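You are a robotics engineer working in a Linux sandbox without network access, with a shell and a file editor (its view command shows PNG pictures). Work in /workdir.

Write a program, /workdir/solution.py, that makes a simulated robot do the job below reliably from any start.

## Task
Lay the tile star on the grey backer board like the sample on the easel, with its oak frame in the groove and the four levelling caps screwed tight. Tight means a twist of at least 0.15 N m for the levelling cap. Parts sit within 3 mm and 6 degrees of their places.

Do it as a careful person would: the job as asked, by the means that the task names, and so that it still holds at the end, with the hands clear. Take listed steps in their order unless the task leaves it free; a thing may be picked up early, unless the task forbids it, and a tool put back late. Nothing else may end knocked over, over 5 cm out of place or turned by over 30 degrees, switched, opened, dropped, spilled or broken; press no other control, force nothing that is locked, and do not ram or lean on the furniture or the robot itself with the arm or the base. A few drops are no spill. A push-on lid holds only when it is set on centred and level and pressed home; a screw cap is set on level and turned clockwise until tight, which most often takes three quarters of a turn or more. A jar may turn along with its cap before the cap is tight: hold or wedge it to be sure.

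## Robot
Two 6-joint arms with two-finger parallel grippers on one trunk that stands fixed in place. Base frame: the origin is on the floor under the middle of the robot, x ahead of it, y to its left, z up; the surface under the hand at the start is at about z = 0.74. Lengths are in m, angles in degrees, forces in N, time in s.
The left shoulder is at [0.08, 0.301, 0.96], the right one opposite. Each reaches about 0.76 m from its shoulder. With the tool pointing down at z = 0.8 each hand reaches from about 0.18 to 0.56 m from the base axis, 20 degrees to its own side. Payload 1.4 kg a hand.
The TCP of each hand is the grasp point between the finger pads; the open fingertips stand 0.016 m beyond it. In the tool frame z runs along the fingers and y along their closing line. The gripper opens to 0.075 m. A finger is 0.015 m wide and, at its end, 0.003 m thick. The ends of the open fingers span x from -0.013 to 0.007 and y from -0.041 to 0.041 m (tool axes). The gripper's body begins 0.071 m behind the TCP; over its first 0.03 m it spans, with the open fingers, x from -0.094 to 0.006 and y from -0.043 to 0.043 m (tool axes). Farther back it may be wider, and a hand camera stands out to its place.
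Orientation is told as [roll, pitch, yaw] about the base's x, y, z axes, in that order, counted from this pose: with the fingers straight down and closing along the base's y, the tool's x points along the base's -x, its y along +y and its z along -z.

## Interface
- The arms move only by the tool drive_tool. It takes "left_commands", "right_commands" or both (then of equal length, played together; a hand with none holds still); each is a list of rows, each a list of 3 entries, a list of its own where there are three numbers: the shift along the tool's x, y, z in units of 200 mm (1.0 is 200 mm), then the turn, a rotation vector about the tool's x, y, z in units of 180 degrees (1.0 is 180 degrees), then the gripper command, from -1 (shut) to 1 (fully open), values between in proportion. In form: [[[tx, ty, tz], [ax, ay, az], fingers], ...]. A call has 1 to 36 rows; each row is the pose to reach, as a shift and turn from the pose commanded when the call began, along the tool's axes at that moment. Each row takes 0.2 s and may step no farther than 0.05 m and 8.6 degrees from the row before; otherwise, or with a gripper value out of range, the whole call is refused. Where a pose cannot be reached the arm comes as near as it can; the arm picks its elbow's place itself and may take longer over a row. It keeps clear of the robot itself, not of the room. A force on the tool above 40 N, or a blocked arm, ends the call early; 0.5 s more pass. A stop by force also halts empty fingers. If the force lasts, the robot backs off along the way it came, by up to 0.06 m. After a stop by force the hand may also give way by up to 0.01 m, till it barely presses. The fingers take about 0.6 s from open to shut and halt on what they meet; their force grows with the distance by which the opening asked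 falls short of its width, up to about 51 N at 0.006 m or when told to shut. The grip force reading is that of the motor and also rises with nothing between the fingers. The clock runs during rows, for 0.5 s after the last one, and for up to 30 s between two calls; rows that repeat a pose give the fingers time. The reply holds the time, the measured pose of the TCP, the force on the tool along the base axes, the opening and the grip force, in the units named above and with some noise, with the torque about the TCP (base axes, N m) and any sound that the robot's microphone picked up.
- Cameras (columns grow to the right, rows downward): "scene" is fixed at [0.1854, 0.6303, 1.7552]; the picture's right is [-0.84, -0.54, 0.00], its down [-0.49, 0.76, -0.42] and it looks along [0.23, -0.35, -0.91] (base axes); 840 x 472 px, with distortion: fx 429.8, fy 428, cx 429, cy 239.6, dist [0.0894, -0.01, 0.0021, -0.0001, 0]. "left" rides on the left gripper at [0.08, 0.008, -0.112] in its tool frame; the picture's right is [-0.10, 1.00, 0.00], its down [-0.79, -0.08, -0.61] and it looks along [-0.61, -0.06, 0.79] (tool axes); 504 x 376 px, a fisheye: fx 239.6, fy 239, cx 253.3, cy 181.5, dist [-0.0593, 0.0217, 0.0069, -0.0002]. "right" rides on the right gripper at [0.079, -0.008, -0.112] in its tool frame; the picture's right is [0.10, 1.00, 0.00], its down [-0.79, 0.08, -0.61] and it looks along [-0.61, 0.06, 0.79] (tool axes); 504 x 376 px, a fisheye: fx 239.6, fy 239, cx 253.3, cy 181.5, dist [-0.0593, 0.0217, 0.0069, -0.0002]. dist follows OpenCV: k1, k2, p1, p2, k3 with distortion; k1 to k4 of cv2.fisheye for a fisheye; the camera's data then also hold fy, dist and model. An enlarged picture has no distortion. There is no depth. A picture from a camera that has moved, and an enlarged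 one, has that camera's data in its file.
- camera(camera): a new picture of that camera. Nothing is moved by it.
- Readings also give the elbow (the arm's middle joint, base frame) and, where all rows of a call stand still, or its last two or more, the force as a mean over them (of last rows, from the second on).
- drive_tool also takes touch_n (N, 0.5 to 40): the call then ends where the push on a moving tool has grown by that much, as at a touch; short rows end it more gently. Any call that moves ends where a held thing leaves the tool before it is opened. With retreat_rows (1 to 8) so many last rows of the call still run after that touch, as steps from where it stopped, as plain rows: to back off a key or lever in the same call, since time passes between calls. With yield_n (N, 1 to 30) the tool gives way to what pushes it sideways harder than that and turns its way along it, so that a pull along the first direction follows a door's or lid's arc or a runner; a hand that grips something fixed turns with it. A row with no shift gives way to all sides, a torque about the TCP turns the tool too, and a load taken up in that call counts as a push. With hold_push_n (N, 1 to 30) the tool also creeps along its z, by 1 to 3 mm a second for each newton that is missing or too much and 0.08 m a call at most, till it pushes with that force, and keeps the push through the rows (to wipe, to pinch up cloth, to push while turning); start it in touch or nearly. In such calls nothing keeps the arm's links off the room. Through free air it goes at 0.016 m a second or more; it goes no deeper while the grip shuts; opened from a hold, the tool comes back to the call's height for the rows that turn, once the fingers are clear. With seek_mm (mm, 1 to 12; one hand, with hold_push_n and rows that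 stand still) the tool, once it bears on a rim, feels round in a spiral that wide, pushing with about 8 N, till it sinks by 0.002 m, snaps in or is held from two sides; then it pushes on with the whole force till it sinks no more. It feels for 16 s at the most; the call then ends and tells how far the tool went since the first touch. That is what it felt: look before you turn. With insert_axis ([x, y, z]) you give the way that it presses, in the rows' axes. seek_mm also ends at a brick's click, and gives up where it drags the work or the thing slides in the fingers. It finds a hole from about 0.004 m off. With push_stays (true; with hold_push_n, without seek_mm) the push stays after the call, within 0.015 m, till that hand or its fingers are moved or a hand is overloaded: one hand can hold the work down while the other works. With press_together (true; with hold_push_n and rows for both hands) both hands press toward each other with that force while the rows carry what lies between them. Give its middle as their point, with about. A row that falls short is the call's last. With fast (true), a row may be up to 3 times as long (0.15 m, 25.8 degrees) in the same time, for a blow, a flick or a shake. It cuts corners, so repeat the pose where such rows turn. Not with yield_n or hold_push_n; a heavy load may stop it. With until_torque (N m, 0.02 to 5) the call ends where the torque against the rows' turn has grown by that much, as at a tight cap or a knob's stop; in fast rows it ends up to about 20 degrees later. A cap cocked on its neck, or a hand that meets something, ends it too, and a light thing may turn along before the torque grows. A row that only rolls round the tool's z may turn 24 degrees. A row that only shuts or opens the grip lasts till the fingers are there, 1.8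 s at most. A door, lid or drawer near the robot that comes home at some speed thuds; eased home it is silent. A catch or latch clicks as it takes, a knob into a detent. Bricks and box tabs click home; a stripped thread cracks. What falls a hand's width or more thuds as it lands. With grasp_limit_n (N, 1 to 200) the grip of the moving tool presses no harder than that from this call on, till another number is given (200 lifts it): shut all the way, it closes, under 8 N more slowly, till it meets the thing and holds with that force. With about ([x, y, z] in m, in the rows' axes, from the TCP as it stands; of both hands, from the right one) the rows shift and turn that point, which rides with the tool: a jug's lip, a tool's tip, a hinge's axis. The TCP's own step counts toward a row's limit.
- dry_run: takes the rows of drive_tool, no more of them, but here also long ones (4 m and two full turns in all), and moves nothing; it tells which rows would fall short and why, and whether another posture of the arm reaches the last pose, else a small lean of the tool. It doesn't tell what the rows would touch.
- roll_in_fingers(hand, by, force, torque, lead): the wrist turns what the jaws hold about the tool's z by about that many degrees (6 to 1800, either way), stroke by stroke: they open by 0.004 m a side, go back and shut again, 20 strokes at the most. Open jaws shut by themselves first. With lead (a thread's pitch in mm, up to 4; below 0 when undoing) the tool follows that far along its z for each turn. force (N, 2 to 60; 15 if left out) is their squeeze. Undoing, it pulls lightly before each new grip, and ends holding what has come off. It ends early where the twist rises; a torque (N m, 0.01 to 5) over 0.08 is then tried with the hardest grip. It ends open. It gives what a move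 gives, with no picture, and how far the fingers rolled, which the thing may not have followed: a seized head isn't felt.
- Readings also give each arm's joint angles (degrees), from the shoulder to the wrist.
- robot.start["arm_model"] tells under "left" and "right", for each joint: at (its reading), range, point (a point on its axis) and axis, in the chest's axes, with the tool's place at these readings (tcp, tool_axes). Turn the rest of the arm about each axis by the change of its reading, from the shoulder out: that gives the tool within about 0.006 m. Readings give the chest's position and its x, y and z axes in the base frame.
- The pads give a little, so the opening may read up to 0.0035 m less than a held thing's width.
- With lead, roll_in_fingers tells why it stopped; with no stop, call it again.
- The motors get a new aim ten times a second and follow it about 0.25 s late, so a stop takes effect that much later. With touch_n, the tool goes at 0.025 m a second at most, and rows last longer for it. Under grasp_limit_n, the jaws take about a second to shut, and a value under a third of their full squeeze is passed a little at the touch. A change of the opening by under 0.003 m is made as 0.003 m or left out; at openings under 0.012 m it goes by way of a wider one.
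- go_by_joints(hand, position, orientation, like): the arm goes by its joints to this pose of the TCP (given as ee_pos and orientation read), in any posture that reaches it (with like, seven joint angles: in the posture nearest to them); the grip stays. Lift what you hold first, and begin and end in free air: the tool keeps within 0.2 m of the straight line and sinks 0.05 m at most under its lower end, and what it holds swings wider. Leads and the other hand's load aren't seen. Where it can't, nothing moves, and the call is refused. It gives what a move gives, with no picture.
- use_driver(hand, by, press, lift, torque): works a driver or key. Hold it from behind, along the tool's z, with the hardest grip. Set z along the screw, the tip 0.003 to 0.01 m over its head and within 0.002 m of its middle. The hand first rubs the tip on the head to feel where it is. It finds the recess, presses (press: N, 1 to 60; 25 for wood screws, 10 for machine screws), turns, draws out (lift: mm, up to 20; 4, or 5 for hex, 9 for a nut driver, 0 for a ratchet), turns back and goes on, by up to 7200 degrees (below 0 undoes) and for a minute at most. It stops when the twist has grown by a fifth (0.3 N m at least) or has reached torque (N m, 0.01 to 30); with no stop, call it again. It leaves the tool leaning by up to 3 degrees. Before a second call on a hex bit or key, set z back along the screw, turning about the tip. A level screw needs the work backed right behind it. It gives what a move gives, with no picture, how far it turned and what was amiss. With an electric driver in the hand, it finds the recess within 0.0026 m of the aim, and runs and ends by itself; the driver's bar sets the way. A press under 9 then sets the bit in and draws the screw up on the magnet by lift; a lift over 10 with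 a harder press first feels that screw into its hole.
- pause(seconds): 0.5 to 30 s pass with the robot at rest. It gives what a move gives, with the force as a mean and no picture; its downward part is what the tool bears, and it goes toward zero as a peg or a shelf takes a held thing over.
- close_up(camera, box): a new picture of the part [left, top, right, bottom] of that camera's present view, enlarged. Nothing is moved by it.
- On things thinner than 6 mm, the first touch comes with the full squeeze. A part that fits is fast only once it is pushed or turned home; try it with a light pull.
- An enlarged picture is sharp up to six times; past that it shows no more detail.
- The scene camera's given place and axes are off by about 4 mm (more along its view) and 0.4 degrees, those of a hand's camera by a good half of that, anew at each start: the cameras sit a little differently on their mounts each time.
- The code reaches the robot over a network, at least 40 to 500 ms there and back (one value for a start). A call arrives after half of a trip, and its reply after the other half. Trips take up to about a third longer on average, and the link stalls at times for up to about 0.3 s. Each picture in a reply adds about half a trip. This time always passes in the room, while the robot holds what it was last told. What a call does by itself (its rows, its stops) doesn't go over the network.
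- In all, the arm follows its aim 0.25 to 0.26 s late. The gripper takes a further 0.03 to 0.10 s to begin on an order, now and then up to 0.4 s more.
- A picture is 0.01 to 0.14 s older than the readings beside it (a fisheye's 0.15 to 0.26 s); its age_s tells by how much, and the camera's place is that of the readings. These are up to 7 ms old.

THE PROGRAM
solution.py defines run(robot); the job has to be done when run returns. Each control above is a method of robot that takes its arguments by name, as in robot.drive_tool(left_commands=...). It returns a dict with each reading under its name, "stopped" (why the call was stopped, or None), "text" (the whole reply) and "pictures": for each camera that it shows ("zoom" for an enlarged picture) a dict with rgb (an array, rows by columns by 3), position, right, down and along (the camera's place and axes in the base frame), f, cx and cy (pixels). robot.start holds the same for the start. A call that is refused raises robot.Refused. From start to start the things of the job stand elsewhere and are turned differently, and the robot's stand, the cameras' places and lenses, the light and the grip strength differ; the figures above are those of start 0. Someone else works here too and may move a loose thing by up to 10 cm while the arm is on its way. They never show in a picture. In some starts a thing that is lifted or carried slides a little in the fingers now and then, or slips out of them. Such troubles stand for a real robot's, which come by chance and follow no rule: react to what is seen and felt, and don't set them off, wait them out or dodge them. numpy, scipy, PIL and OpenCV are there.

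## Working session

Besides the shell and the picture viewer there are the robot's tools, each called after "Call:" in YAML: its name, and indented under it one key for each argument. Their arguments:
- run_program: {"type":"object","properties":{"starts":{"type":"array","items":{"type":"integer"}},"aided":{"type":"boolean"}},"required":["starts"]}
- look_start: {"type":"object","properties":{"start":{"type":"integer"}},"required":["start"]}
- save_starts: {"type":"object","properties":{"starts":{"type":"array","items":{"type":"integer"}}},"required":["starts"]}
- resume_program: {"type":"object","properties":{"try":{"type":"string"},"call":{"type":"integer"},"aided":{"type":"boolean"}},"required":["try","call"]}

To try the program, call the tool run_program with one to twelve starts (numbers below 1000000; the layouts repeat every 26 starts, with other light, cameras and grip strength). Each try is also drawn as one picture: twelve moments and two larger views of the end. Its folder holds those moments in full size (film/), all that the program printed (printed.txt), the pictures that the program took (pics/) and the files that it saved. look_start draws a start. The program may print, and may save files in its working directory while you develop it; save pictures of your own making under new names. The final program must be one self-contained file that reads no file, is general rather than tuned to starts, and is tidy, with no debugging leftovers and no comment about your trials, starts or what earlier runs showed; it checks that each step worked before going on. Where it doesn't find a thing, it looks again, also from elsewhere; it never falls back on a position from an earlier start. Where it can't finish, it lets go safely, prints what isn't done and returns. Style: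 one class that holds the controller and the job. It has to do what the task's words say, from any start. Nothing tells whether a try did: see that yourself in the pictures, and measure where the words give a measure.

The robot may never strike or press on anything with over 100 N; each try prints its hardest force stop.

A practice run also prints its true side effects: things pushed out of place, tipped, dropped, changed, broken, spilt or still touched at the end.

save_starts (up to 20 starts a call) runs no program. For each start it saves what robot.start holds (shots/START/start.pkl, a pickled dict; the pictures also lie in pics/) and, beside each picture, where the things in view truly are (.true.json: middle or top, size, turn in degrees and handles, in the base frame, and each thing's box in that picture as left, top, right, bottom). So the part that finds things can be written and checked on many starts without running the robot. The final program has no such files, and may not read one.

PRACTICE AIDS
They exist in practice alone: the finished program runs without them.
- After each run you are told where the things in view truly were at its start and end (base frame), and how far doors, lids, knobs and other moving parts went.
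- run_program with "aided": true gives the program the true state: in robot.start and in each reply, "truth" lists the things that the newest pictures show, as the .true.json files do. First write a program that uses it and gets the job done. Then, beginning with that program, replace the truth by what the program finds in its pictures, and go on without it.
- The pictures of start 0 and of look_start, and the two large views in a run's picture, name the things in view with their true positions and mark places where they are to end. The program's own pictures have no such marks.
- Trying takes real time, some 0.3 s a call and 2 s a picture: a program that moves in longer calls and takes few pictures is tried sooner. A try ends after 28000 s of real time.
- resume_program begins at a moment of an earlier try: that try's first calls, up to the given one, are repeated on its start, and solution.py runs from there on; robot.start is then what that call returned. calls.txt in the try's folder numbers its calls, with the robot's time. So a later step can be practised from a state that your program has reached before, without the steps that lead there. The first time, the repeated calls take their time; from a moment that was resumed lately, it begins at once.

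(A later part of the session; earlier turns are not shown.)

```bash
cd /workdir && cat src/c_see.py
```

```text
    # ---- Readings and calibration ----

    @staticmethod
    def tool_reading(reply, hand):
        turn = Rotation.from_euler("xyz", reply[hand + "_orientation"], degrees=True).as_matrix()
        return pose(turn @ DOWN, reply[hand + "_ee_pos"])

    @staticmethod
    def camera_reading(picture):
        axes = np.array([picture["right"], picture["down"], picture["along"]]).T
        return pose(Rotation.from_matrix(axes).as_matrix(), picture["position"])

    def joint_errors(self, hand, q, play):
        """How far the joints truly lie from their readings q."""
        error = self.arms[hand].error
        result = error[OFFSET] + error[SAG] * gravity_torques(*arm_chain(hand, q))
        result[0] -= error[PLAY] * play
        return result

    def true_chain(self, hand, q, play):
        points, axes, tool = arm_chain(hand, q + self.joint_errors(hand, q, play))
        base = self.arms[hand].error[BASE]
        return points + base, axes, shift(*base) @ tool

    def true_tool(self, hand):
        arm = self.arms[hand]
        return self.true_chain(hand, arm.q, arm.play)[2]

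    def true_mount(self, hand):
        arm = self.arms[hand]
        return from_twist(arm.error[MOUNT]) @ arm.mount

    def camera_of(self, view):
        return self.true_chain(view.hand, view.q, view.play)[2] @ self.true_mount(view.hand)

    def add_sighting(self, view, found, part=None):
        """Keep a fit of the board, or of a part on the table, for calibration."""
        information = found.information + np.diag(np.r_[[3.0] * 3, [0.05] * 3] ** -2)
        noise = np.linalg.inv(information) + np.diag(np.r_[[0.08 * DEG] * 3, [0.4 * MM] * 3] ** 2)
        self.sightings.append(SimpleNamespace(
            hand=view.hand, q=view.q, play=view.play, part=part, seen=inverse(self.camera_of(view)) @ found.pose,
            whiten=np.linalg.cholesky(np.linalg.inv(noise * (4 if part else 1))).T,
            load=gravity_torques(*arm_chain(view.hand, view.q))))

    def calibrate(self, rounds=3):
        """Fit both arms' errors, the board's pose and the parts' places to all sightings."""
        arms = list(self.arms.values())
        count = len(ERROR_USUAL)
        first = 2 * count
        for _ in range(rounds):
            firmness = np.r_[np.concatenate([arm.spread for arm in arms]),
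                             np.tile([0.05, 0.05, 0.03], 1 + len(self.parts))] ** -2
            normal, pull = np.diag(firmness), np.zeros(len(firmness))
            pull[:first] = np.concatenate([arm.error - arm.usual for arm in arms])
            pull *= firmness
            for sighting in self.sightings:
                points, axes, tool = self.true_chain(sighting.hand, sighting.q, sighting.play)
                seen = tool @ self.true_mount(sighting.hand) @ sighting.seen
                axes, points = np.r_[axes, tool[:3, :3].T], np.r_[points, [tool[:3, 3]] * 3]
                turns = np.c_[axes, np.cross(axes, seen[:3, 3] - points)]
                slides = np.c_[np.zeros((3, 3)), tool[:3, :3].T]
                effect = np.r_[turns, slides, turns[:6] * sighting.load[:, None], -sighting.play * turns[:1],
                               np.eye(6)[3:], -np.eye(6)[[3, 4, 2]]]
                effect = sighting.whiten @ np.c_[effect[:, :3] @ seen[:3, :3], effect[:, 3:] @ seen[:3, :3]].T
                due = sighting.part.pose if sighting.part else self.board
                miss = sighting.whiten @ to_twist(inverse(due) @ seen)
                sighting.miss = np.sqrt(np.mean(miss**2))
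                weight = 1 / (1 + (sighting.miss / 2) ** 2)
                number = sighting.part.number + 1 if sighting.part else 0
                unknowns = np.r_[count * list(SIDE).index(sighting.hand) + np.arange(count),
                                 first + 3 * number + np.arange(3)]
                normal[np.ix_(unknowns, unknowns)] += weight * effect.T @ effect
                pull[unknowns] += weight * effect.T @ miss
            step = -np.linalg.solve(normal, pull)
            for k, arm in enumerate(arms):
                arm.error += step[k * count:(k + 1) * count]
            moves = step[first:].reshape(-1, 3)
            self.board = flat(self.board[:2, 3] + moves[0, :2], TABLE + BED_HEIGHT, yaw_of(self.board) + moves[0, 2])
            for part, move in zip(self.parts, moves[1:]):
                part.pose = flat(part.pose[:2, 3] + move[:2], TABLE, yaw_of(part.pose) + move[2])

    # ---- Pictures ----

    def look(self, hand, box=WIDE_VIEW, margin=11):
        """Take an undistorted picture with a hand's camera, and mask the gripper in it."""
        picture = self.robot.close_up(camera=hand, box=box)["pictures"]["zoom"]
        arm = self.arms[hand]
        self.note_joints(hand, arm_joints(hand, self.camera_reading(picture) @ inverse(arm.mount))[0])
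        rgb = cv2.GaussianBlur(picture["rgb"].astype(np.float32), (0, 0), 0.7)
        view = SimpleNamespace(hand=hand, rgb=rgb * (100 / max(np.median(rgb[:len(rgb) * 2 // 3]), 30)),
                               f=picture["f"], centre=np.array([picture["cx"], picture["cy"]]),
                               q=arm.q, play=arm.play, free=np.ones(rgb.shape[:2], np.uint8))
        body = np.array(list(product((-0.094, 0.008), (-0.046, 0.046), (-0.06, -0.08))))
        for hull in [*finger_hulls(arm.opening), body]:
            corners = self.project(view, apply(inverse(self.true_mount(hand)), hull))
            cv2.fillConvexPoly(view.free, cv2.convexHull(np.clip(corners, -9000, 9000).astype(np.int32)), 0)
        view.free = cv2.erode(view.free, np.ones((margin, margin), np.uint8), borderValue=0)
        return view

    def note_joints(self, hand, q):
        """Take in new joint readings, and follow the play in the base joint."""
        arm = self.arms[hand]
        arm.play = float(np.clip(arm.play + (q[0] - arm.q[0]) / max(arm.error[PLAY], 0.02 * DEG), -1, 1))
        arm.q = q

    @staticmethod
    def project(view, points):
        """Pixels of points given in the camera's frame."""
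        return points[..., :2] / np.maximum(points[..., 2:], 0.004) * view.f + view.centre

    def in_sight(self, view, points, blocks=()):
        """Which points of the room show in a view."""
        camera = self.camera_of(view)
        local = apply(inverse(camera), points)
        column, row = np.clip(self.project(view, local), 0, np.array(view.free.shape[::-1]) - 1).astype(int).T
        return (view.free[row, column] > 0) & (local[:, 2] > 0.03) & ~hidden(points, camera[:3, 3], blocks)

    def fit(self, view, edges, guess, spread, blocks=(), reach=4 * MM):
        """Lay a thing's edges on those of the picture, starting from a guess of its pose.

        The spread says how far each turn and shift may be off, and reach how far to seek each edge.
        The score is near 1 where all edges in sight were found.
        """
        camera = self.camera_of(view)
        eye = apply(inverse(guess), camera[:3, 3]) - edges[:, 0]
        facing = np.einsum("nfk,nk->nf", edges[:, 2:], unit(eye)).max(1) > 0.1
        shown = facing & self.in_sight(view, apply(guess, edges[:, 0]), blocks)
        result = SimpleNamespace(pose=guess, score=0.0, share=shown.sum() / max(facing.sum(), 1),
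                                 information=np.zeros((6, 6)))
        if shown.sum() < 10:
            return result
        points, tangents = edges[shown, 0], edges[shown, 1]
        firmness = np.diag(np.asarray(spread, float) ** -2)
        twist = np.zeros(6)
        width = max(reach * view.f / np.median(np.linalg.norm(eye[shown], axis=1)) / 2, 1.0)
        for width in (width, max(width / 2, 1.0), max(width / 5, 0.8)):
            frame = inverse(camera) @ guess @ from_twist(twist)
            local = apply(frame, points)
            pixels = self.project(view, local)
            along = unit(self.project(view, apply(frame, points + tangents * MM)) - pixels)
            across = along[:, ::-1] * [1, -1]
            offsets, strength = self.edge_peaks(view, pixels, along, across, 2.5 * width + 1)
            slope = np.c_[across, -(across * local[:, :2]).sum(1) / local[:, 2]] * view.f / local[:, 2:]
            slope = slope @ frame[:3, :3]
            effect = np.c_[np.cross(points, slope), slope]
            step = np.zeros(6)
            for blur in np.geomspace(width, max(width / 2.5, 0.6), 8):
                belief = strength**2 * np.exp(-0.5 * ((offsets - (effect @ step)[:, None]) / blur) ** 2)
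                total = belief.sum(1) + 1e-9
                weight = total / (total + 0.08) / (0.6 + 0.5 * blur) ** 2
                information = effect.T * weight @ effect
                due = (belief * offsets).sum(1) / total
                step = np.linalg.solve(information + firmness, effect.T @ (weight * due) - firmness @ twist)
            twist = to_twist(from_twist(twist) @ from_twist(step))
        result.pose, result.information = guess @ from_twist(twist), information
        result.score = (strength * np.exp(-0.5 * (offsets - (effect @ step)[:, None]) ** 2)).max(1).mean()
        return result

    def refine(self, view, edges, guess, spread, blocks=(), reaches=(4 * MM, 1.5 * MM)):
        """Fit again and again, seeking the edges ever nearer."""
        for reach in reaches:
            found = self.fit(view, edges, guess, spread, blocks, reach)
            guess = found.pose
        return found

    @staticmethod
    def edge_peaks(view, pixels, along, across, reach):
        """The places and strengths (0 to 1) of the picture's edges on short lines across the given pixels."""
        steps = np.arange(-np.ceil(reach) - 1, np.ceil(reach) + 1.1, 0.5)
        lines = pixels[:, None] + across[:, None] * steps[:, None]
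        colours = sum(cv2.remap(view.rgb, (lines + along[:, None] * k).astype(np.float32), None, cv2.INTER_LINEAR,
                                borderMode=cv2.BORDER_REPLICATE) for k in range(-3, 4)) / 7
        change = np.linalg.norm(colours[:, 2:] - colours[:, :-2], axis=2)
        before, here, after = change[:, :-2], change[:, 1:-1], change[:, 2:]
        peak = (here > before) & (here >= after)
        offsets = steps[2:-2] + 0.25 * (after - before) / np.maximum(2 * here - before - after, 1e-6) * peak
        return offsets, peak * here**2 / (here**2 + 5.0**2)

    def plan_view(self, view, z, centre, half, cell=2 * MM, blocks=()):
        """The picture as seen from straight above on the level z: colours, where they hold, and each cell's place."""
        steps = np.arange(-half, half, cell)
        places = np.dstack([*np.meshgrid(centre[0] + steps, centre[1] + steps), np.full((len(steps),) * 2, z)])
        local = apply(inverse(self.camera_of(view)), places)
        pixels = self.project(view, local).astype(np.float32)
        valid = (cv2.remap(view.free, pixels, None, cv2.INTER_NEAREST) > 0) & (local[..., 2] > 0.03)
        valid &= np.linalg.norm(local, axis=2) < 0.6
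        valid[valid] = ~hidden(places[valid], self.camera_of(view)[:3, 3], blocks)
        return SimpleNamespace(rgb=cv2.remap(view.rgb, pixels, None, cv2.INTER_LINEAR), valid=valid,
                               places=places, cell=cell)

    @staticmethod
    def peaks(scores, apart, floor, count):
        """The cells of the highest peaks of a map."""
        size = 2 * int(apart) + 1
        tops = cv2.dilate(scores.astype(np.float32), np.ones((size, size), np.uint8))
        rows, columns = np.nonzero((scores.astype(np.float32) >= tops) & (scores > floor))
        cells = []
        for k in np.argsort(-scores[rows, columns]):
            if len(cells) < count and all(np.hypot(rows[k] - r, columns[k] - c) > apart for r, c in cells):
                cells.append((rows[k], columns[k]))
        return cells

    def match(self, plan, valid, layers, probes, floor, count):
        """The best poses on a plan. For each yaw, probes lists (layer, point): where each layer should be high."""
        margin = int(max(np.abs(point).max() for _, points in probes for _, point in points) / plan.cell) + 2
        layers = [np.pad((layer * valid).astype(np.float32), margin) for layer in layers]
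        size, valid = len(valid), np.pad(valid.astype(np.float32), margin)
        scores = []
        for _, points in probes:
            total, seen = np.zeros((2, size, size), np.float32)
            for layer, point in points:
                column, row = np.round(point[:2] / plan.cell).astype(int) + margin
                total += layers[layer][row:row + size, column:column + size]
                seen += valid[row:row + size, column:column + size]
            scores.append(total / np.maximum(seen, 0.8 * len(points)))
        best, turn = np.max(scores, 0), np.argmax(scores, 0)
        return [pose(rz(probes[turn[cell]][0]), plan.places[cell])
                for cell in self.peaks(best, 0.016 / plan.cell, floor, count)]

    def match_squares(self, plan, edges, floor, count, blur=1.0):
        """Likely poses, on the plan's level, of an outline that looks the same after a quarter turn."""
        rgb = cv2.GaussianBlur(plan.rgb, (0, 0), 0.7)
        dx, dy = (cv2.Sobel(rgb, -1, *order) / 8 for order in ((1, 0), (0, 1)))
        valid = cv2.erode(plan.valid.astype(np.uint8), np.ones((3, 3), np.uint8))
        changes = [np.linalg.norm(dx * np.sin(a) - dy * np.cos(a), axis=2) for a in np.arange(18) * 10 * DEG]
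        changes = [np.maximum(changes[k] - 1.5 * changes[k - 9], 0) for k in range(18)]
        layers = [cv2.GaussianBlur(change / (change + 4) * valid, (0, 0), blur) for change in changes]
        probes = [(yaw, [(round(np.arctan2(tangent[1], tangent[0]) / (10 * DEG)) % 18, point)
                         for point, tangent in edges[:, :2] @ rz(yaw).T]) for yaw in np.arange(-45, 45, 5) * DEG]
        return self.match(plan, valid, layers, probes, floor, count)

    def spot_board(self, view):
        """Seek the board in a view whose camera may be some degrees off. Gives the best fit."""
        ahead = apply(self.camera_of(view), [0, 0, 0.2])
        spread = [3 * DEG] * 3 + [20 * MM] * 3
        fits = [SimpleNamespace(score=0.0, share=0.0)]
        for rise in (-0.02, -0.007, 0.007, 0.02):
            plan = self.plan_view(view, TABLE + BED_HEIGHT + rise, ahead, 0.3, 3 * MM)
            for guess in self.match_squares(plan, EDGES["board"][::2], 0.05, 2, blur=1.3):
                fits.append(self.refine(view, EDGES["board"], guess, spread, reaches=(12 * MM, 5 * MM)))
        return max(fits, key=lambda found: found.score * min(found.share, 0.6))

    def fit_fingers(self, view):
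        """Pin the camera's place on its mount by the fingertips in its picture."""
        arm = self.arms[view.hand]
        view.free[:] = 1
        view.free = cv2.erode(view.free, np.ones((11, 11), np.uint8), borderValue=0)
        tool = self.true_chain(view.hand, view.q, view.play)[2]
        fits = [self.fit(view, EDGES["fingers"], tool @ shift(x), [0.05 * DEG] * 3 + [3 * MM] * 3, reach=2.5 * MM)
                for x in (0, -2 * MM, 2 * MM)]
        found = max(fits, key=lambda fit: fit.score)
        if found.score > 0.7:
            arm.error[MOUNT] = to_twist(inverse(found.pose) @ tool @ from_twist(arm.error[MOUNT]))
            arm.usual[MOUNT][3:], arm.spread[MOUNT][3:] = arm.error[MOUNT][3:], 0.3 * MM
            self.calibrate()
        return found.score > 0.7

    @staticmethod
    def redness(rgb):
        red, green, blue = np.moveaxis(rgb, -1, 0)
        return (red - 2 * green + blue) / (red + green + blue + 30)

    def spot_easel(self, view):
        """Seek the sample behind the board, by its cluster of red caps. Gives the best fit."""
        camera = self.camera_of(view)
        red = cv2.GaussianBlur(((self.redness(view.rgb) > 0.22) & (view.free > 0)).astype(np.float32), (0, 0), 20)
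        fits = [SimpleNamespace(score=0.0)]
        for (row, column), behind in product(self.peaks(red, 30, 0.02, 3), np.arange(0.24, 0.42, 0.03)):
            ray = camera[:3, :3] @ np.r_[([column, row] - view.centre) / view.f, 1]
            caps = camera[:3, 3] + ray * (self.board[0, 3] + behind - camera[0, 3]) / max(ray[0], 0.1)
            if abs(caps[2] - TABLE - SAMPLE_HEIGHT) > 0.06:
                continue
            for yaw in (-10 * DEG, 0, 10 * DEG):
                guess = pose(rz(yaw) @ ry(-SAMPLE_TILT), caps) @ shift(z=-0.025)
                fits.append(self.refine(view, EDGES["sample"], guess, [0.1, 0.05, 0.1, 0.02, 0.02, 0.02],
                                        reaches=(15 * MM, 6 * MM)))
        return max(fits, key=lambda found: found.score)

    def easel_blocks(self):
        if self.easel is None:
            return [block(self.board, (0.17, -0.17, -0.02), (0.45, 0.17, 0.3))]
        foot = pose(rz(yaw_of(self.easel)), [*self.easel[:2, 3], TABLE])
        return [block(self.easel, (-0.127, -0.127, -0.05), (0.127, 0.127, 0.02)),
                block(self.easel, (-0.05, -0.05, 0), (0.05, 0.05, 0.033)),
                block(foot, (-0.087, -0.142, 0), (0.12, 0.142, 0.03)),
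                block(foot, (-0.055, -0.12, 0), (0.11, 0.12, 0.06))]

    def board_block(self):
        return block(self.board, (-0.125, -0.125, -BED_HEIGHT), (0.125, 0.125, 0))

    @staticmethod
    def read_tile(plan, guess):
        """Tell a tile's kind and turn from its pattern. Gives the kind, the pose and how clear the pattern is."""
        x, y = np.meshgrid(*[np.arange(-24, 25, 3.0)] * 2)
        inside = {"blue": (28 - x - 2 * np.abs(y)) / 2.24, "green": (x + y) / 1.41}
        readings = []
        for (kind, depth), quarter in product(inside.items(), range(4)):
            frame = guess @ pose(rz(quarter * np.pi / 2))
            cells = ((apply(frame, np.dstack([x, y, 0 * x]) * MM) - plan.places[0, 0]) / plan.cell).astype(np.float32)
            colours = np.log(cv2.remap(plan.rgb, cells[..., 0], cells[..., 1], cv2.INTER_LINEAR) + 8)
            valid = cv2.remap(plan.valid.astype(np.uint8), cells[..., 0], cells[..., 1], cv2.INTER_NEAREST) > 0
            tinted, white = colours[(depth > 3) & valid], colours[(depth < -3) & valid]
            if min(len(tinted), len(white)) > 20:
                red, green, blue = tinted.mean(0) - white.mean(0)
                hue = blue - green if kind == "blue" else green - blue
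                clear = -red / (tinted[:, 0].std() + white[:, 0].std() + 0.03)
                readings.append((clear if hue > 0 and green > red else 0.0, kind, frame))
        return max(readings, key=lambda reading: reading[0], default=(0.0, None, None))

    def spot_parts(self, view, level):
        """All parts that a view shows on a level: that of the table or that of the board."""
        fixed, centre, half = self.easel_blocks(), self.board[:3, 3], 0.2
        if level == TABLE:
            fixed.append(self.board_block())
            centre, half = apply(self.true_chain(view.hand, view.q, view.play)[2], [0, 0, 0.24]), 0.32
        low, top = (self.plan_view(view, level + rise, centre, half, blocks=fixed) for rise in (3 * MM, 21 * MM))
        if low.valid.sum() < 200:
            return []
        guesses = []
        plan = self.plan_view(view, level + 10 * MM, centre, half, blocks=fixed)
        for guess in self.match_squares(plan, outline(rectangle(28, 28, 0), 8 * MM), 0.25, 12):
            clear, kind, frame = self.read_tile(plan, guess)
            if clear > 1.0:
                guesses.append((kind, frame))
        both = low.valid & top.valid
        red = np.minimum(self.redness(low.rgb), self.redness(top.rgb))
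        for cell in self.peaks(cv2.GaussianBlur(((red > 0.15) & both).astype(np.float32), (0, 0), 4), 10, 0.3, 5):
            guesses.append(("cap", shift(*low.places[cell])))
        warmth = [np.log((each.rgb[..., 0] + 4) / (each.rgb[..., 1] + 4)) for each in (low, top)]
        oak = np.clip((np.minimum(*warmth) - np.median(warmth[0][low.valid]) - 0.05) / 0.08, 0, 1) * (red < 0.15)
        oak = cv2.GaussianBlur(oak.astype(np.float32), (0, 0), 1.2)
        probes = [(yaw, [(0, rz(yaw)[:, 0] * along * MM) for along in range(-90, 91, 9)]
                   + [(1, rz(yaw) @ point * MM) for point in product((-102, 102), (-1, 1), (0,))]
                   + [(1, rz(yaw) @ point * MM) for point in product((-60, 0, 60), (-14, 14), (0,))])
                  for yaw in np.arange(0, 180, 3) * DEG]
        guesses += [("strip", guess) for guess in self.match(low, both, [oak, 1 - oak], probes, 0.62, 6)]
        parts = []
        for kind, guess in guesses:
            guess = pose(guess[:3, :3], [*guess[:2, 3], level])
            others = [part_block(k, pose(g[:3, :3], [*g[:2, 3], level])) for k, g in guesses
                      if not self.same_place(kind, guess, g)]
            found = self.fit(view, EDGES[kind], guess, [1 * DEG, 1 * DEG, 4 * DEG, 5 * MM, 5 * MM, 2 * MM],
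                             fixed + others)
            if found.score > GOOD_FIT[kind] and found.share > 0.55:
                found.kind = kind
                found.quality = found.score**2 * found.share / np.linalg.norm(self.camera_of(view)[:3, 3] - guess[:3, 3])
                parts.append(found)
        parts.sort(key=lambda part: -part.quality)
        return [part for k, part in enumerate(parts)
                if not any(self.same_place(other.kind, other.pose, part.pose) for other in parts[:k])]

    @staticmethod
    def same_place(kind, frame, other):
        """Whether another pose lies within a part's footprint."""
        return np.all(np.abs((inverse(frame) @ other)[:2, 3]) < SIZE[kind][:2] / 2 + 4 * MM)

    @staticmethod
    def turned_like(kind, frame, other):
        """Of the poses in which a part looks the same, the one that is turned most like another."""
        turn = (yaw_of(other) - yaw_of(frame) + np.pi) % (2 * np.pi) - np.pi
        return {"cap": turn, "strip": np.pi * (abs(turn) > np.pi / 2)}.get(kind, 0.0)

    def loose(self, kind=None):
        return [part for part in self.parts if not part.placed and kind in (None, part.kind)]

    def list_parts(self, view, level=TABLE):
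        """Pair each loose part that a view shows with its entry in the list, which is made where it is new."""
        laid = [("blue", self.board)] + [(part.kind, part.pose) for part in self.parts if part.placed]
        pairs = []
        for found in self.spot_parts(view, level):
            def apart(part):
                offset = (inverse(part.pose) @ found.pose)[:2, 3]
                return np.linalg.norm(offset * [0.4 if part.kind == "strip" else 1, 1])

            on_board = np.abs((inverse(self.board) @ found.pose)[:2, 3]).max() < 0.125
            if on_board != (level > TABLE) or any(self.same_place(*each, found.pose) for each in laid):
                continue
            part = min(self.loose(found.kind), key=apart, default=None)
            if part is None or apart(part) > 0.028:
                part = SimpleNamespace(kind=found.kind, number=len(self.parts), placed=False, cleared=0,
                                       pose=flat(found.pose[:2, 3], level, yaw_of(found.pose)))
                self.parts.append(part)
            pairs.append((part, found))
        return pairs

    def survey_view(self, view):
        """Enter what a view shows of the table into the list of parts and into the calibration."""
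        board = self.fit(view, EDGES["board"], self.board, [1 * DEG] * 3 + [5 * MM] * 3, reach=6 * MM)
        if board.score > 0.75 and board.share > 0.5:
            self.add_sighting(view, board)
        for part, found in self.list_parts(view):
            turn = pose(rz(self.turned_like(part.kind, found.pose, part.pose)))
            spread = np.kron(np.eye(2), turn[:3, :3])
            found.pose, found.information = found.pose @ turn, spread.T @ found.information @ spread
            if part.kind == "cap":
                found.information[2], found.information[:, 2] = 0, 0
            self.add_sighting(view, found, part)
        self.calibrate()

    def sight_blocks(self, hand, *ignored):
        """What may hide an edge from a hand's camera."""
        held = self.arms[hand].held
        blocks = self.obstacles(held and held.part, *ignored)
        return blocks + [part_block(held.part.kind, self.true_tool(hand) @ held.pose)] if held else blocks

    def seek(self, view, edges, guess, spread, blocks, enough):
        """Fit a thing, also where it stands, or the camera does, up to a centimetre from where it is thought."""
        found = self.refine(view, edges, guess, spread, blocks)
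        if found.score < enough:
            fits = [self.refine(view, edges, shift(*np.array(offset) * MM) @ guess, spread, blocks)
                    for offset in product((-5, 0, 5), (-5, 0, 5), (-3, 3))]
            found = max([found, *fits], key=lambda fit: fit.score * min(fit.share / (found.share + 1e-9), 1))
        return self.refine(view, edges, found.pose, spread, blocks, (1.5 * MM,))

    def refit(self, view, part, guess=None):
        """Fit a level part that stands about where it is listed."""
        found = self.seek(view, EDGES[part.kind], part.pose if guess is None else guess,
                          [0.3 * DEG, 0.3 * DEG, 3 * DEG, 4 * MM, 4 * MM, 0.7 * MM], self.sight_blocks(view.hand, part),
                          GOOD_FIT[part.kind] + 0.1)
        found.pose = flat(found.pose[:2, 3], found.pose[2, 3], yaw_of(found.pose))
        found.good = found.score > GOOD_FIT[part.kind]
        return found

    def pattern_differs(self, view, kind, frame):
        """Whether a view clearly shows a tile of another kind or turn than this one."""
        if kind not in TILES:
            return False
        top = frame @ shift(z=SIZE[kind][2])
        clear, seen_kind, seen = self.read_tile(self.plan_view(view, top[2, 3], top[:2, 3], 0.05, 1 * MM), top)
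        return clear > 1.5 and (seen_kind != kind or (inverse(top) @ seen)[0, 0] < 0.5)

    def take_stock(self, view):
        """Bring the list of loose parts up to date with a view."""
        seen = []
        for level in (TABLE, self.board[2, 3]):
            for part, found in self.list_parts(view, level):
                part.pose = flat(found.pose[:2, 3], level, yaw_of(found.pose))
                seen.append(part)
        for part in self.loose():
            near = np.linalg.norm(self.camera_of(view)[:3, 3] - part.pose[:3, 3]) < 0.4
            if near and not any(part is other for other in seen):
                found = self.refit(view, part)
                if found.share > 0.7 and found.score < GOOD_FIT[part.kind] - 0.15:
                    self.forget(part)

    def forget(self, part):
        self.parts = [other for other in self.parts if other is not part]

    def fit_held(self, view):
        """Measure how the held part sits in the fingers: as it was taken, unless it has clearly slid."""
        held = self.arms[view.hand].held
        kind, tool = held.part.kind, self.true_tool(view.hand)
        closing = np.abs(held.taken[1, :3])
        firm = np.array([0.5 * DEG, 0.3 * DEG, 0.5 * DEG, 2 * MM, 1 * MM, 0.7 * MM]) if kind == "strip" \
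            else np.r_[[1 * DEG] * 3, (1.5 - 0.5 * closing) * MM]
        found = stayed = self.fit(view, EDGES[kind], tool @ held.taken, firm, reach=2.5 * MM)
        for drop, swing in product((0, 5 * MM), (0, 8 * DEG, -8 * DEG)):
            guess = shift(z=-drop) @ tool @ turned(ry(swing), np.array([0, 0, 0.01])) @ held.taken
            slid = self.refine(view, EDGES[kind], guess, np.r_[(1 + 4 * closing) * DEG, (4 - 3 * closing) * MM])
            if slid.score > max(found.score, stayed.score + 0.1) and slid.share > 0.7 * stayed.share:
                found = slid
        self.robot.say('held', round(stayed.score, 2), round(found.score, 2), tw(inverse(tool @ held.taken) @ found.pose))
        if found.score > GOOD_FIT[kind] - 0.1:
            held.pose = inverse(tool) @ found.pose
            held.taken = held.taken if found is stayed else held.pose
        return found.score > GOOD_FIT[kind] - 0.1

    def fit_laid(self, view, board, slot):
        """Fit a laid part, given the board's pose in this view. Also tells how far it lies from its place."""
        due = board @ inverse(self.board) @ slot.part.pose
        found = self.refit(view, slot.part, due)
        off = inverse(due) @ found.pose
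        corners = np.zeros((1, 3)) if slot.kind == "cap" else FOOTPRINT[slot.kind]
        found.miss = np.linalg.norm(apply(off, corners) - corners, axis=1).max()
        found.pose = slot.part.pose @ off
        found.there = found.score > GOOD_FIT[slot.kind] - (0.2 if slot.kind in TILES else 0.0)
        found.in_place = found.there and found.miss < (7.5 if slot.kind in TILES else 4.5) * MM
        return found

    def fit_board(self, view):
        """The board's pose as this view shows it. Once they are framed, the tiles count as part of it."""
        edges = [EDGES["board"]]
        if all(self.filled("strip", quarter) for quarter in range(4)):
            edges += [EDGES[slot.kind][::2] @ slot.frame[:3, :3].T + np.outer([1, 0, 0, 0], slot.frame[:3, 3])
                      for slot in self.slots if slot.part and slot.kind in TILES]
        found = self.seek(view, np.concatenate(edges), self.board, [0.25 * DEG] * 3 + [2 * MM] * 3,
                          self.sight_blocks(view.hand), 0.75)
        self.robot.say('board', round(found.score, 2), round(found.share, 2), tw(inverse(self.board) @ found.pose))
        return found.pose if found.score > 0.6 else self.board
```

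```bash
cd /workdir && cat src/d_move.py src/f_start.py
```

```text
    # ---- Moving ----

    def take_reply(self, reply):
        for hand, arm in self.arms.items():
            self.note_joints(hand, arm_joints(hand, self.tool_reading(reply, hand))[0])
            arm.opening = reply[hand + "_opening"]
        return reply

    def motor_joints(self, hand, tool):
        """The joint readings at which the tool truly has this pose, apart from the base joint's play."""
        q = arm_joints(hand, shift(*-self.arms[hand].error[BASE]) @ tool)[0]
        return q - self.joint_errors(hand, q - self.arms[hand].error[OFFSET], 0.0)

    def resync(self, hand):
        """Make the commanded pose, from which all rows count, a known one again."""
        arm = self.arms[hand]
        aim = arm_chain(hand, arm.q)[2]
        angles = Rotation.from_matrix(aim[:3, :3] @ DOWN).as_euler("xyz", degrees=True)
        try:
            reply = self.robot.go_by_joints(hand=hand, position=aim[:3, 3].tolist(), orientation=angles.tolist())
        except self.robot.Refused:
            return
        self.take_reply(reply)
        arm.aim, arm.in_sync = aim, True

    def send(self, hand, aims, grips=None, **options):
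        """Play commanded poses as rows. Gives the last reply."""
        arm = self.arms[hand]
        rows, last = [], arm.aim
        for aim, grip in zip(aims, grips or [arm.grip] * len(aims)):
            step = to_twist(inverse(last) @ aim)
            count = int(max(np.linalg.norm(step[3:]) / 0.048, np.linalg.norm(step[:3]) / (8.3 * DEG))) + 1
            rows += [(last @ from_twist(step * k / count), grip) for k in range(1, count + 1)]
            last = aim
        for first in range(0, len(rows), 36):
            chunk = rows[first:first + 36]
            twists = [to_twist(inverse(arm.aim) @ aim) for aim, _ in chunk]
            commands = [[(twist[3:] / 0.2).tolist(), (twist[:3] / np.pi).tolist(), float(grip)]
                        for twist, (_, grip) in zip(twists, chunk)]
            reply = self.take_reply(self.robot.drive_tool(**{hand + "_commands": commands}, **options))
            arm.aim, arm.grip = chunk[-1]
            if reply["stopped"] or "out of reach" in reply["text"]:
                arm.aim, arm.in_sync = arm_chain(hand, arm.q)[2], False
                break
        if arm.held and arm.opening < 4 * MM:
            self.forget(arm.held.part)
            self.doubts.append((self.true_tool(hand) @ arm.held.pose)[:3, 3])
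            arm.held = None
            raise Setback("a part slipped out of the fingers")
        return reply

    def follow(self, hand, path, grips=None, springs=None, **options):
        """Lead the joints along a path, each commanded ahead by as much as friction and play hold it back.

        With springs, the joints are commanded farther by those angles, so that the tool presses.
        """
        arm = self.arms[hand]
        slack = arm.error[PLAY] * np.eye(6)[0]
        trend = arm.play * np.eye(6)[0]
        last, aims = arm.q - slack * trend, []
        moved, droop = np.zeros((2, 6))
        if arm.held:
            centre = (self.true_chain(hand, path[-1], 0.0)[2] @ arm.held.pose)[:3, 3]
            droop = self.spring(hand, path[-1], centre, UP * WEIGHT[arm.held.part.kind])
        for q, spring in zip(path, springs or [0] * len(path)):
            trend = np.clip(trend + (q - last) / (0.03 * DEG), -1, 1)
            moved = np.clip(moved + (q - last) / (0.3 * FRICTION), -1, 1)
            aims.append(arm_chain(hand, q + slack * trend + FRICTION * moved + droop + spring)[2])
            last = q
        return self.send(hand, aims + aims[-1:], grips and grips + grips[-1:], **options)

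    def swing(self, hand, goals, grip=None):
        """Move by the joints through true tool poses, easing in and out."""
        arm = self.arms[hand]
        if not arm.in_sync:
            self.resync(hand)
        path, last = [], arm.q
        for goal in goals:
            q = self.motor_joints(hand, goal)
            step = to_twist(inverse(arm_chain(hand, last)[2]) @ arm_chain(hand, q)[2])
            count = int(max(np.linalg.norm(step[3:]) / 0.03, np.abs(q - last).max() / (6 * DEG))) + 2
            shares = np.arange(1, count + 1) / count
            path += [last + (q - last) * share for share in shares - np.sin(2 * np.pi * shares) / 9]
            last = q
        return self.follow(hand, path, grip is not None and [grip] * len(path) or None)

    def slide(self, hand, goals, pace=8 * MM, **options):
        """Move on straight lines through true tool poses, by the pace in each row."""
        path, last = [], self.true_tool(hand)
        for goal in goals:
            step = to_twist(inverse(last) @ goal)
            count = int(max(np.linalg.norm(step[3:]), 0.1 * np.linalg.norm(step[:3])) / pace) + 1
            path += [self.motor_joints(hand, last @ from_twist(step * k / count)) for k in range(1, count + 1)]
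            last = goal
        return self.follow(hand, path, **options)

    def spring(self, hand, q, point, force, torque=0.0):
        """How far the joints must be commanded past q to exert a force at a point, and a torque about the vertical."""
        points, axes, _ = self.true_chain(hand, q, 0.0)
        return (np.cross(axes, point - points) @ force + axes[:, 2] * torque) / STIFFNESS

    def bear(self, hand, grip, steps, **options):
        """Lead a point of the hand through steps of (pose, force to exert, rows). The grip is the tool's pose in it."""
        path, springs = [], []
        last, before = self.true_tool(hand) @ inverse(grip), np.zeros(3)
        for goal, force, rows in steps:
            step = to_twist(inverse(last) @ goal)
            for share in np.arange(1, rows + 1) / rows:
                frame = last @ from_twist(step * share)
                path.append(self.motor_joints(hand, frame @ grip))
                springs.append(self.spring(hand, path[-1], frame[:3, 3], before + (force - before) * share))
            last, before = goal, force
        return self.follow(hand, path, springs=springs, **options)

    def relax(self, hand):
        """Command the pose that the arm has got to, so that it stops pressing."""
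        return self.send(hand, [arm_chain(hand, self.arms[hand].q)[2]] * 2)

    def set_fingers(self, hand, opening, **options):
        arm = self.arms[hand]
        return self.send(hand, [arm.aim] * 2, [2 * opening / OPEN - 1] * 2, **options)

    def bearing(self, hand, place):
        """The direction in which an arm reaches for a place."""
        return np.arctan2(place[1] - 0.3 * SIDE[hand], place[0] - 0.06)

    @staticmethod
    def tool_pose(place, yaw, lean=0.0, roll=0.0):
        """A tool that points down, its fingertips leaning ahead along the yaw and rolled about that line."""
        return pose(rz(yaw) @ rx(roll) @ ry(-lean) @ DOWN, place)

    def ease(self, hand, tool):
        """How far a pose stays from the arm's limits, in metres of reach; below zero it is out of reach."""
        q, spare = arm_joints(hand, shift(*-self.arms[hand].error[BASE]) @ tool)
        q = q - self.arms[hand].error[OFFSET]
        return min(spare - 4 * MM, 0.2 * np.minimum(q - JOINT_LOW, JOINT_HIGH - q).min())

    def stance(self, hand, place, distance, spin=0.0, lean=0.0, roll=0.0):
        """A tool pose that points at a place from a distance, leaning more where reach calls for it."""
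        for more in np.arange(0, 45, 5) * DEG:
            tool = self.tool_pose(place, self.bearing(hand, place) + spin * SIDE[hand], lean + more,
                                  roll * SIDE[hand]) @ shift(z=-distance)
            if self.ease(hand, tool) > 5 * MM:
                return tool
        return None

    def polar(self, hand, bearing, radius, z, lean=0.0):
        """A tool pose given from an arm's base, with the bearing counted outward."""
        yaw = bearing * SIDE[hand]
        return self.tool_pose([0.06 + radius * np.cos(yaw), 0.3 * SIDE[hand] + radius * np.sin(yaw), z], yaw, lean)

    # ---- Getting to know the table ----

    def park(self, hand):
        goal = self.polar(hand, 35 * DEG, 0.31, 0.97)
        way = self.extent is not None and self.route(hand, goal, self.arms[hand].opening)
        self.swing(hand, way or [goal])
        self.arms[hand].parked = True

    def find_board(self, hand):
        """Look about for the board, then calibrate the arm on it from several sides."""
        for bearing, radius, z in ((-30, 0.46, 0.95), (-42, 0.44, 0.98), (-18, 0.46, 0.98), (-30, 0.36, 1.0)):
            self.swing(hand, [self.polar(hand, bearing * DEG, radius, z, 8 * DEG)], grip=1.0)
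            view = self.look(hand)
            found = self.spot_board(view)
            if found.score > 0.7:
                break
        else:
            raise Unfinished("the board was not found")
        if self.board is None:
            self.board = flat(found.pose[:2, 3], TABLE + BED_HEIGHT, yaw_of(found.pose))
        self.add_sighting(view, found)
        self.calibrate(5)
        target = self.board[:3, 3] - rz(self.bearing(hand, self.board[:3, 3]))[:, 0] * 0.03
        for distance, *angles in ((0.15, 35, 15, 0), (0.10, 60, 10, -15), (0.13, 5, 30, 15), (0.16, -25, 5, 10),
                                  (0.10, -55, 15, 0), (0.09, 0, 10, -15)):
            tool = self.stance(hand, target, distance, *np.array(angles) * DEG)
            if tool is None:
                continue
            self.swing(hand, [tool])
            view = self.look(hand)
            found = self.fit(view, EDGES["board"], self.board, [2 * DEG] * 3 + [8 * MM] * 3, reach=10 * MM)
            if found.score < 0.7:
                found = self.spot_board(view)
            if found.score > 0.7:
                self.add_sighting(view, found)
                self.calibrate()
        self.fit_fingers(self.look(hand, FINGER_VIEW))

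    def find_easel(self, hand):
        side = SIDE[hand]
        self.swing(hand, [self.tool_pose(self.board[:3, 3] + [-0.03, 0.08 * side, 0.2], -18 * DEG * side, 55 * DEG)])
        found = self.spot_easel(self.look(hand))
        if found.score > 0.7:
            self.easel = found.pose

    def get_ready(self):
        """Calibrate both arms and list all the parts."""
        for hand in sorted(SIDE, key=lambda hand: -abs(self.true_tool(hand)[1, 3])):
            self.park(hand)
        for hand in SIDE:
            self.find_board(hand)
            if self.easel is None:
                self.find_easel(hand)
            for bearing, radius, z, lean in SURVEY:
                self.swing(hand, [self.polar(hand, bearing * DEG, radius, z, lean * DEG)])
                self.survey_view(self.look(hand))
            self.park(hand)
        points = np.concatenate([apply(inverse(self.board) @ part.pose, FOOTPRINT[part.kind]) for part in self.parts]
                                + [[(-0.125, -0.125, 0), (0.125, 0.125, 0)]])[:, :2]
        self.extent = np.array([points.min(0) - 8 * MM, points.max(0) + 8 * MM])

    def view_of(self, place, distance=0.16, spin=0.0):
        """Look at a place from above, with the arm that is nearer to it."""
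        for hand in sorted(SIDE, key=lambda hand: -place[1] * SIDE[hand]):
            for lean in np.array([0, 20, 35]) * DEG:
                tool = self.stance(hand, place, distance, spin, lean)
                if tool is not None and self.clearance(hand, tool, OPEN, self.obstacles()) > 0.015:
                    self.go(hand, tool, OPEN)
                    return self.look(hand)
        raise Setback("a place cannot be looked at")

    def search(self, kind, distance):
        """Look over the whole table till a loose part of a kind turns up."""
        for hand, (bearing, radius, z, lean) in product(SIDE, SURVEY):
            if not self.loose(kind):
                self.go(hand, self.polar(hand, bearing * DEG, radius, z, lean * DEG) @ shift(z=-distance), OPEN)
                self.take_stock(self.look(hand))
```

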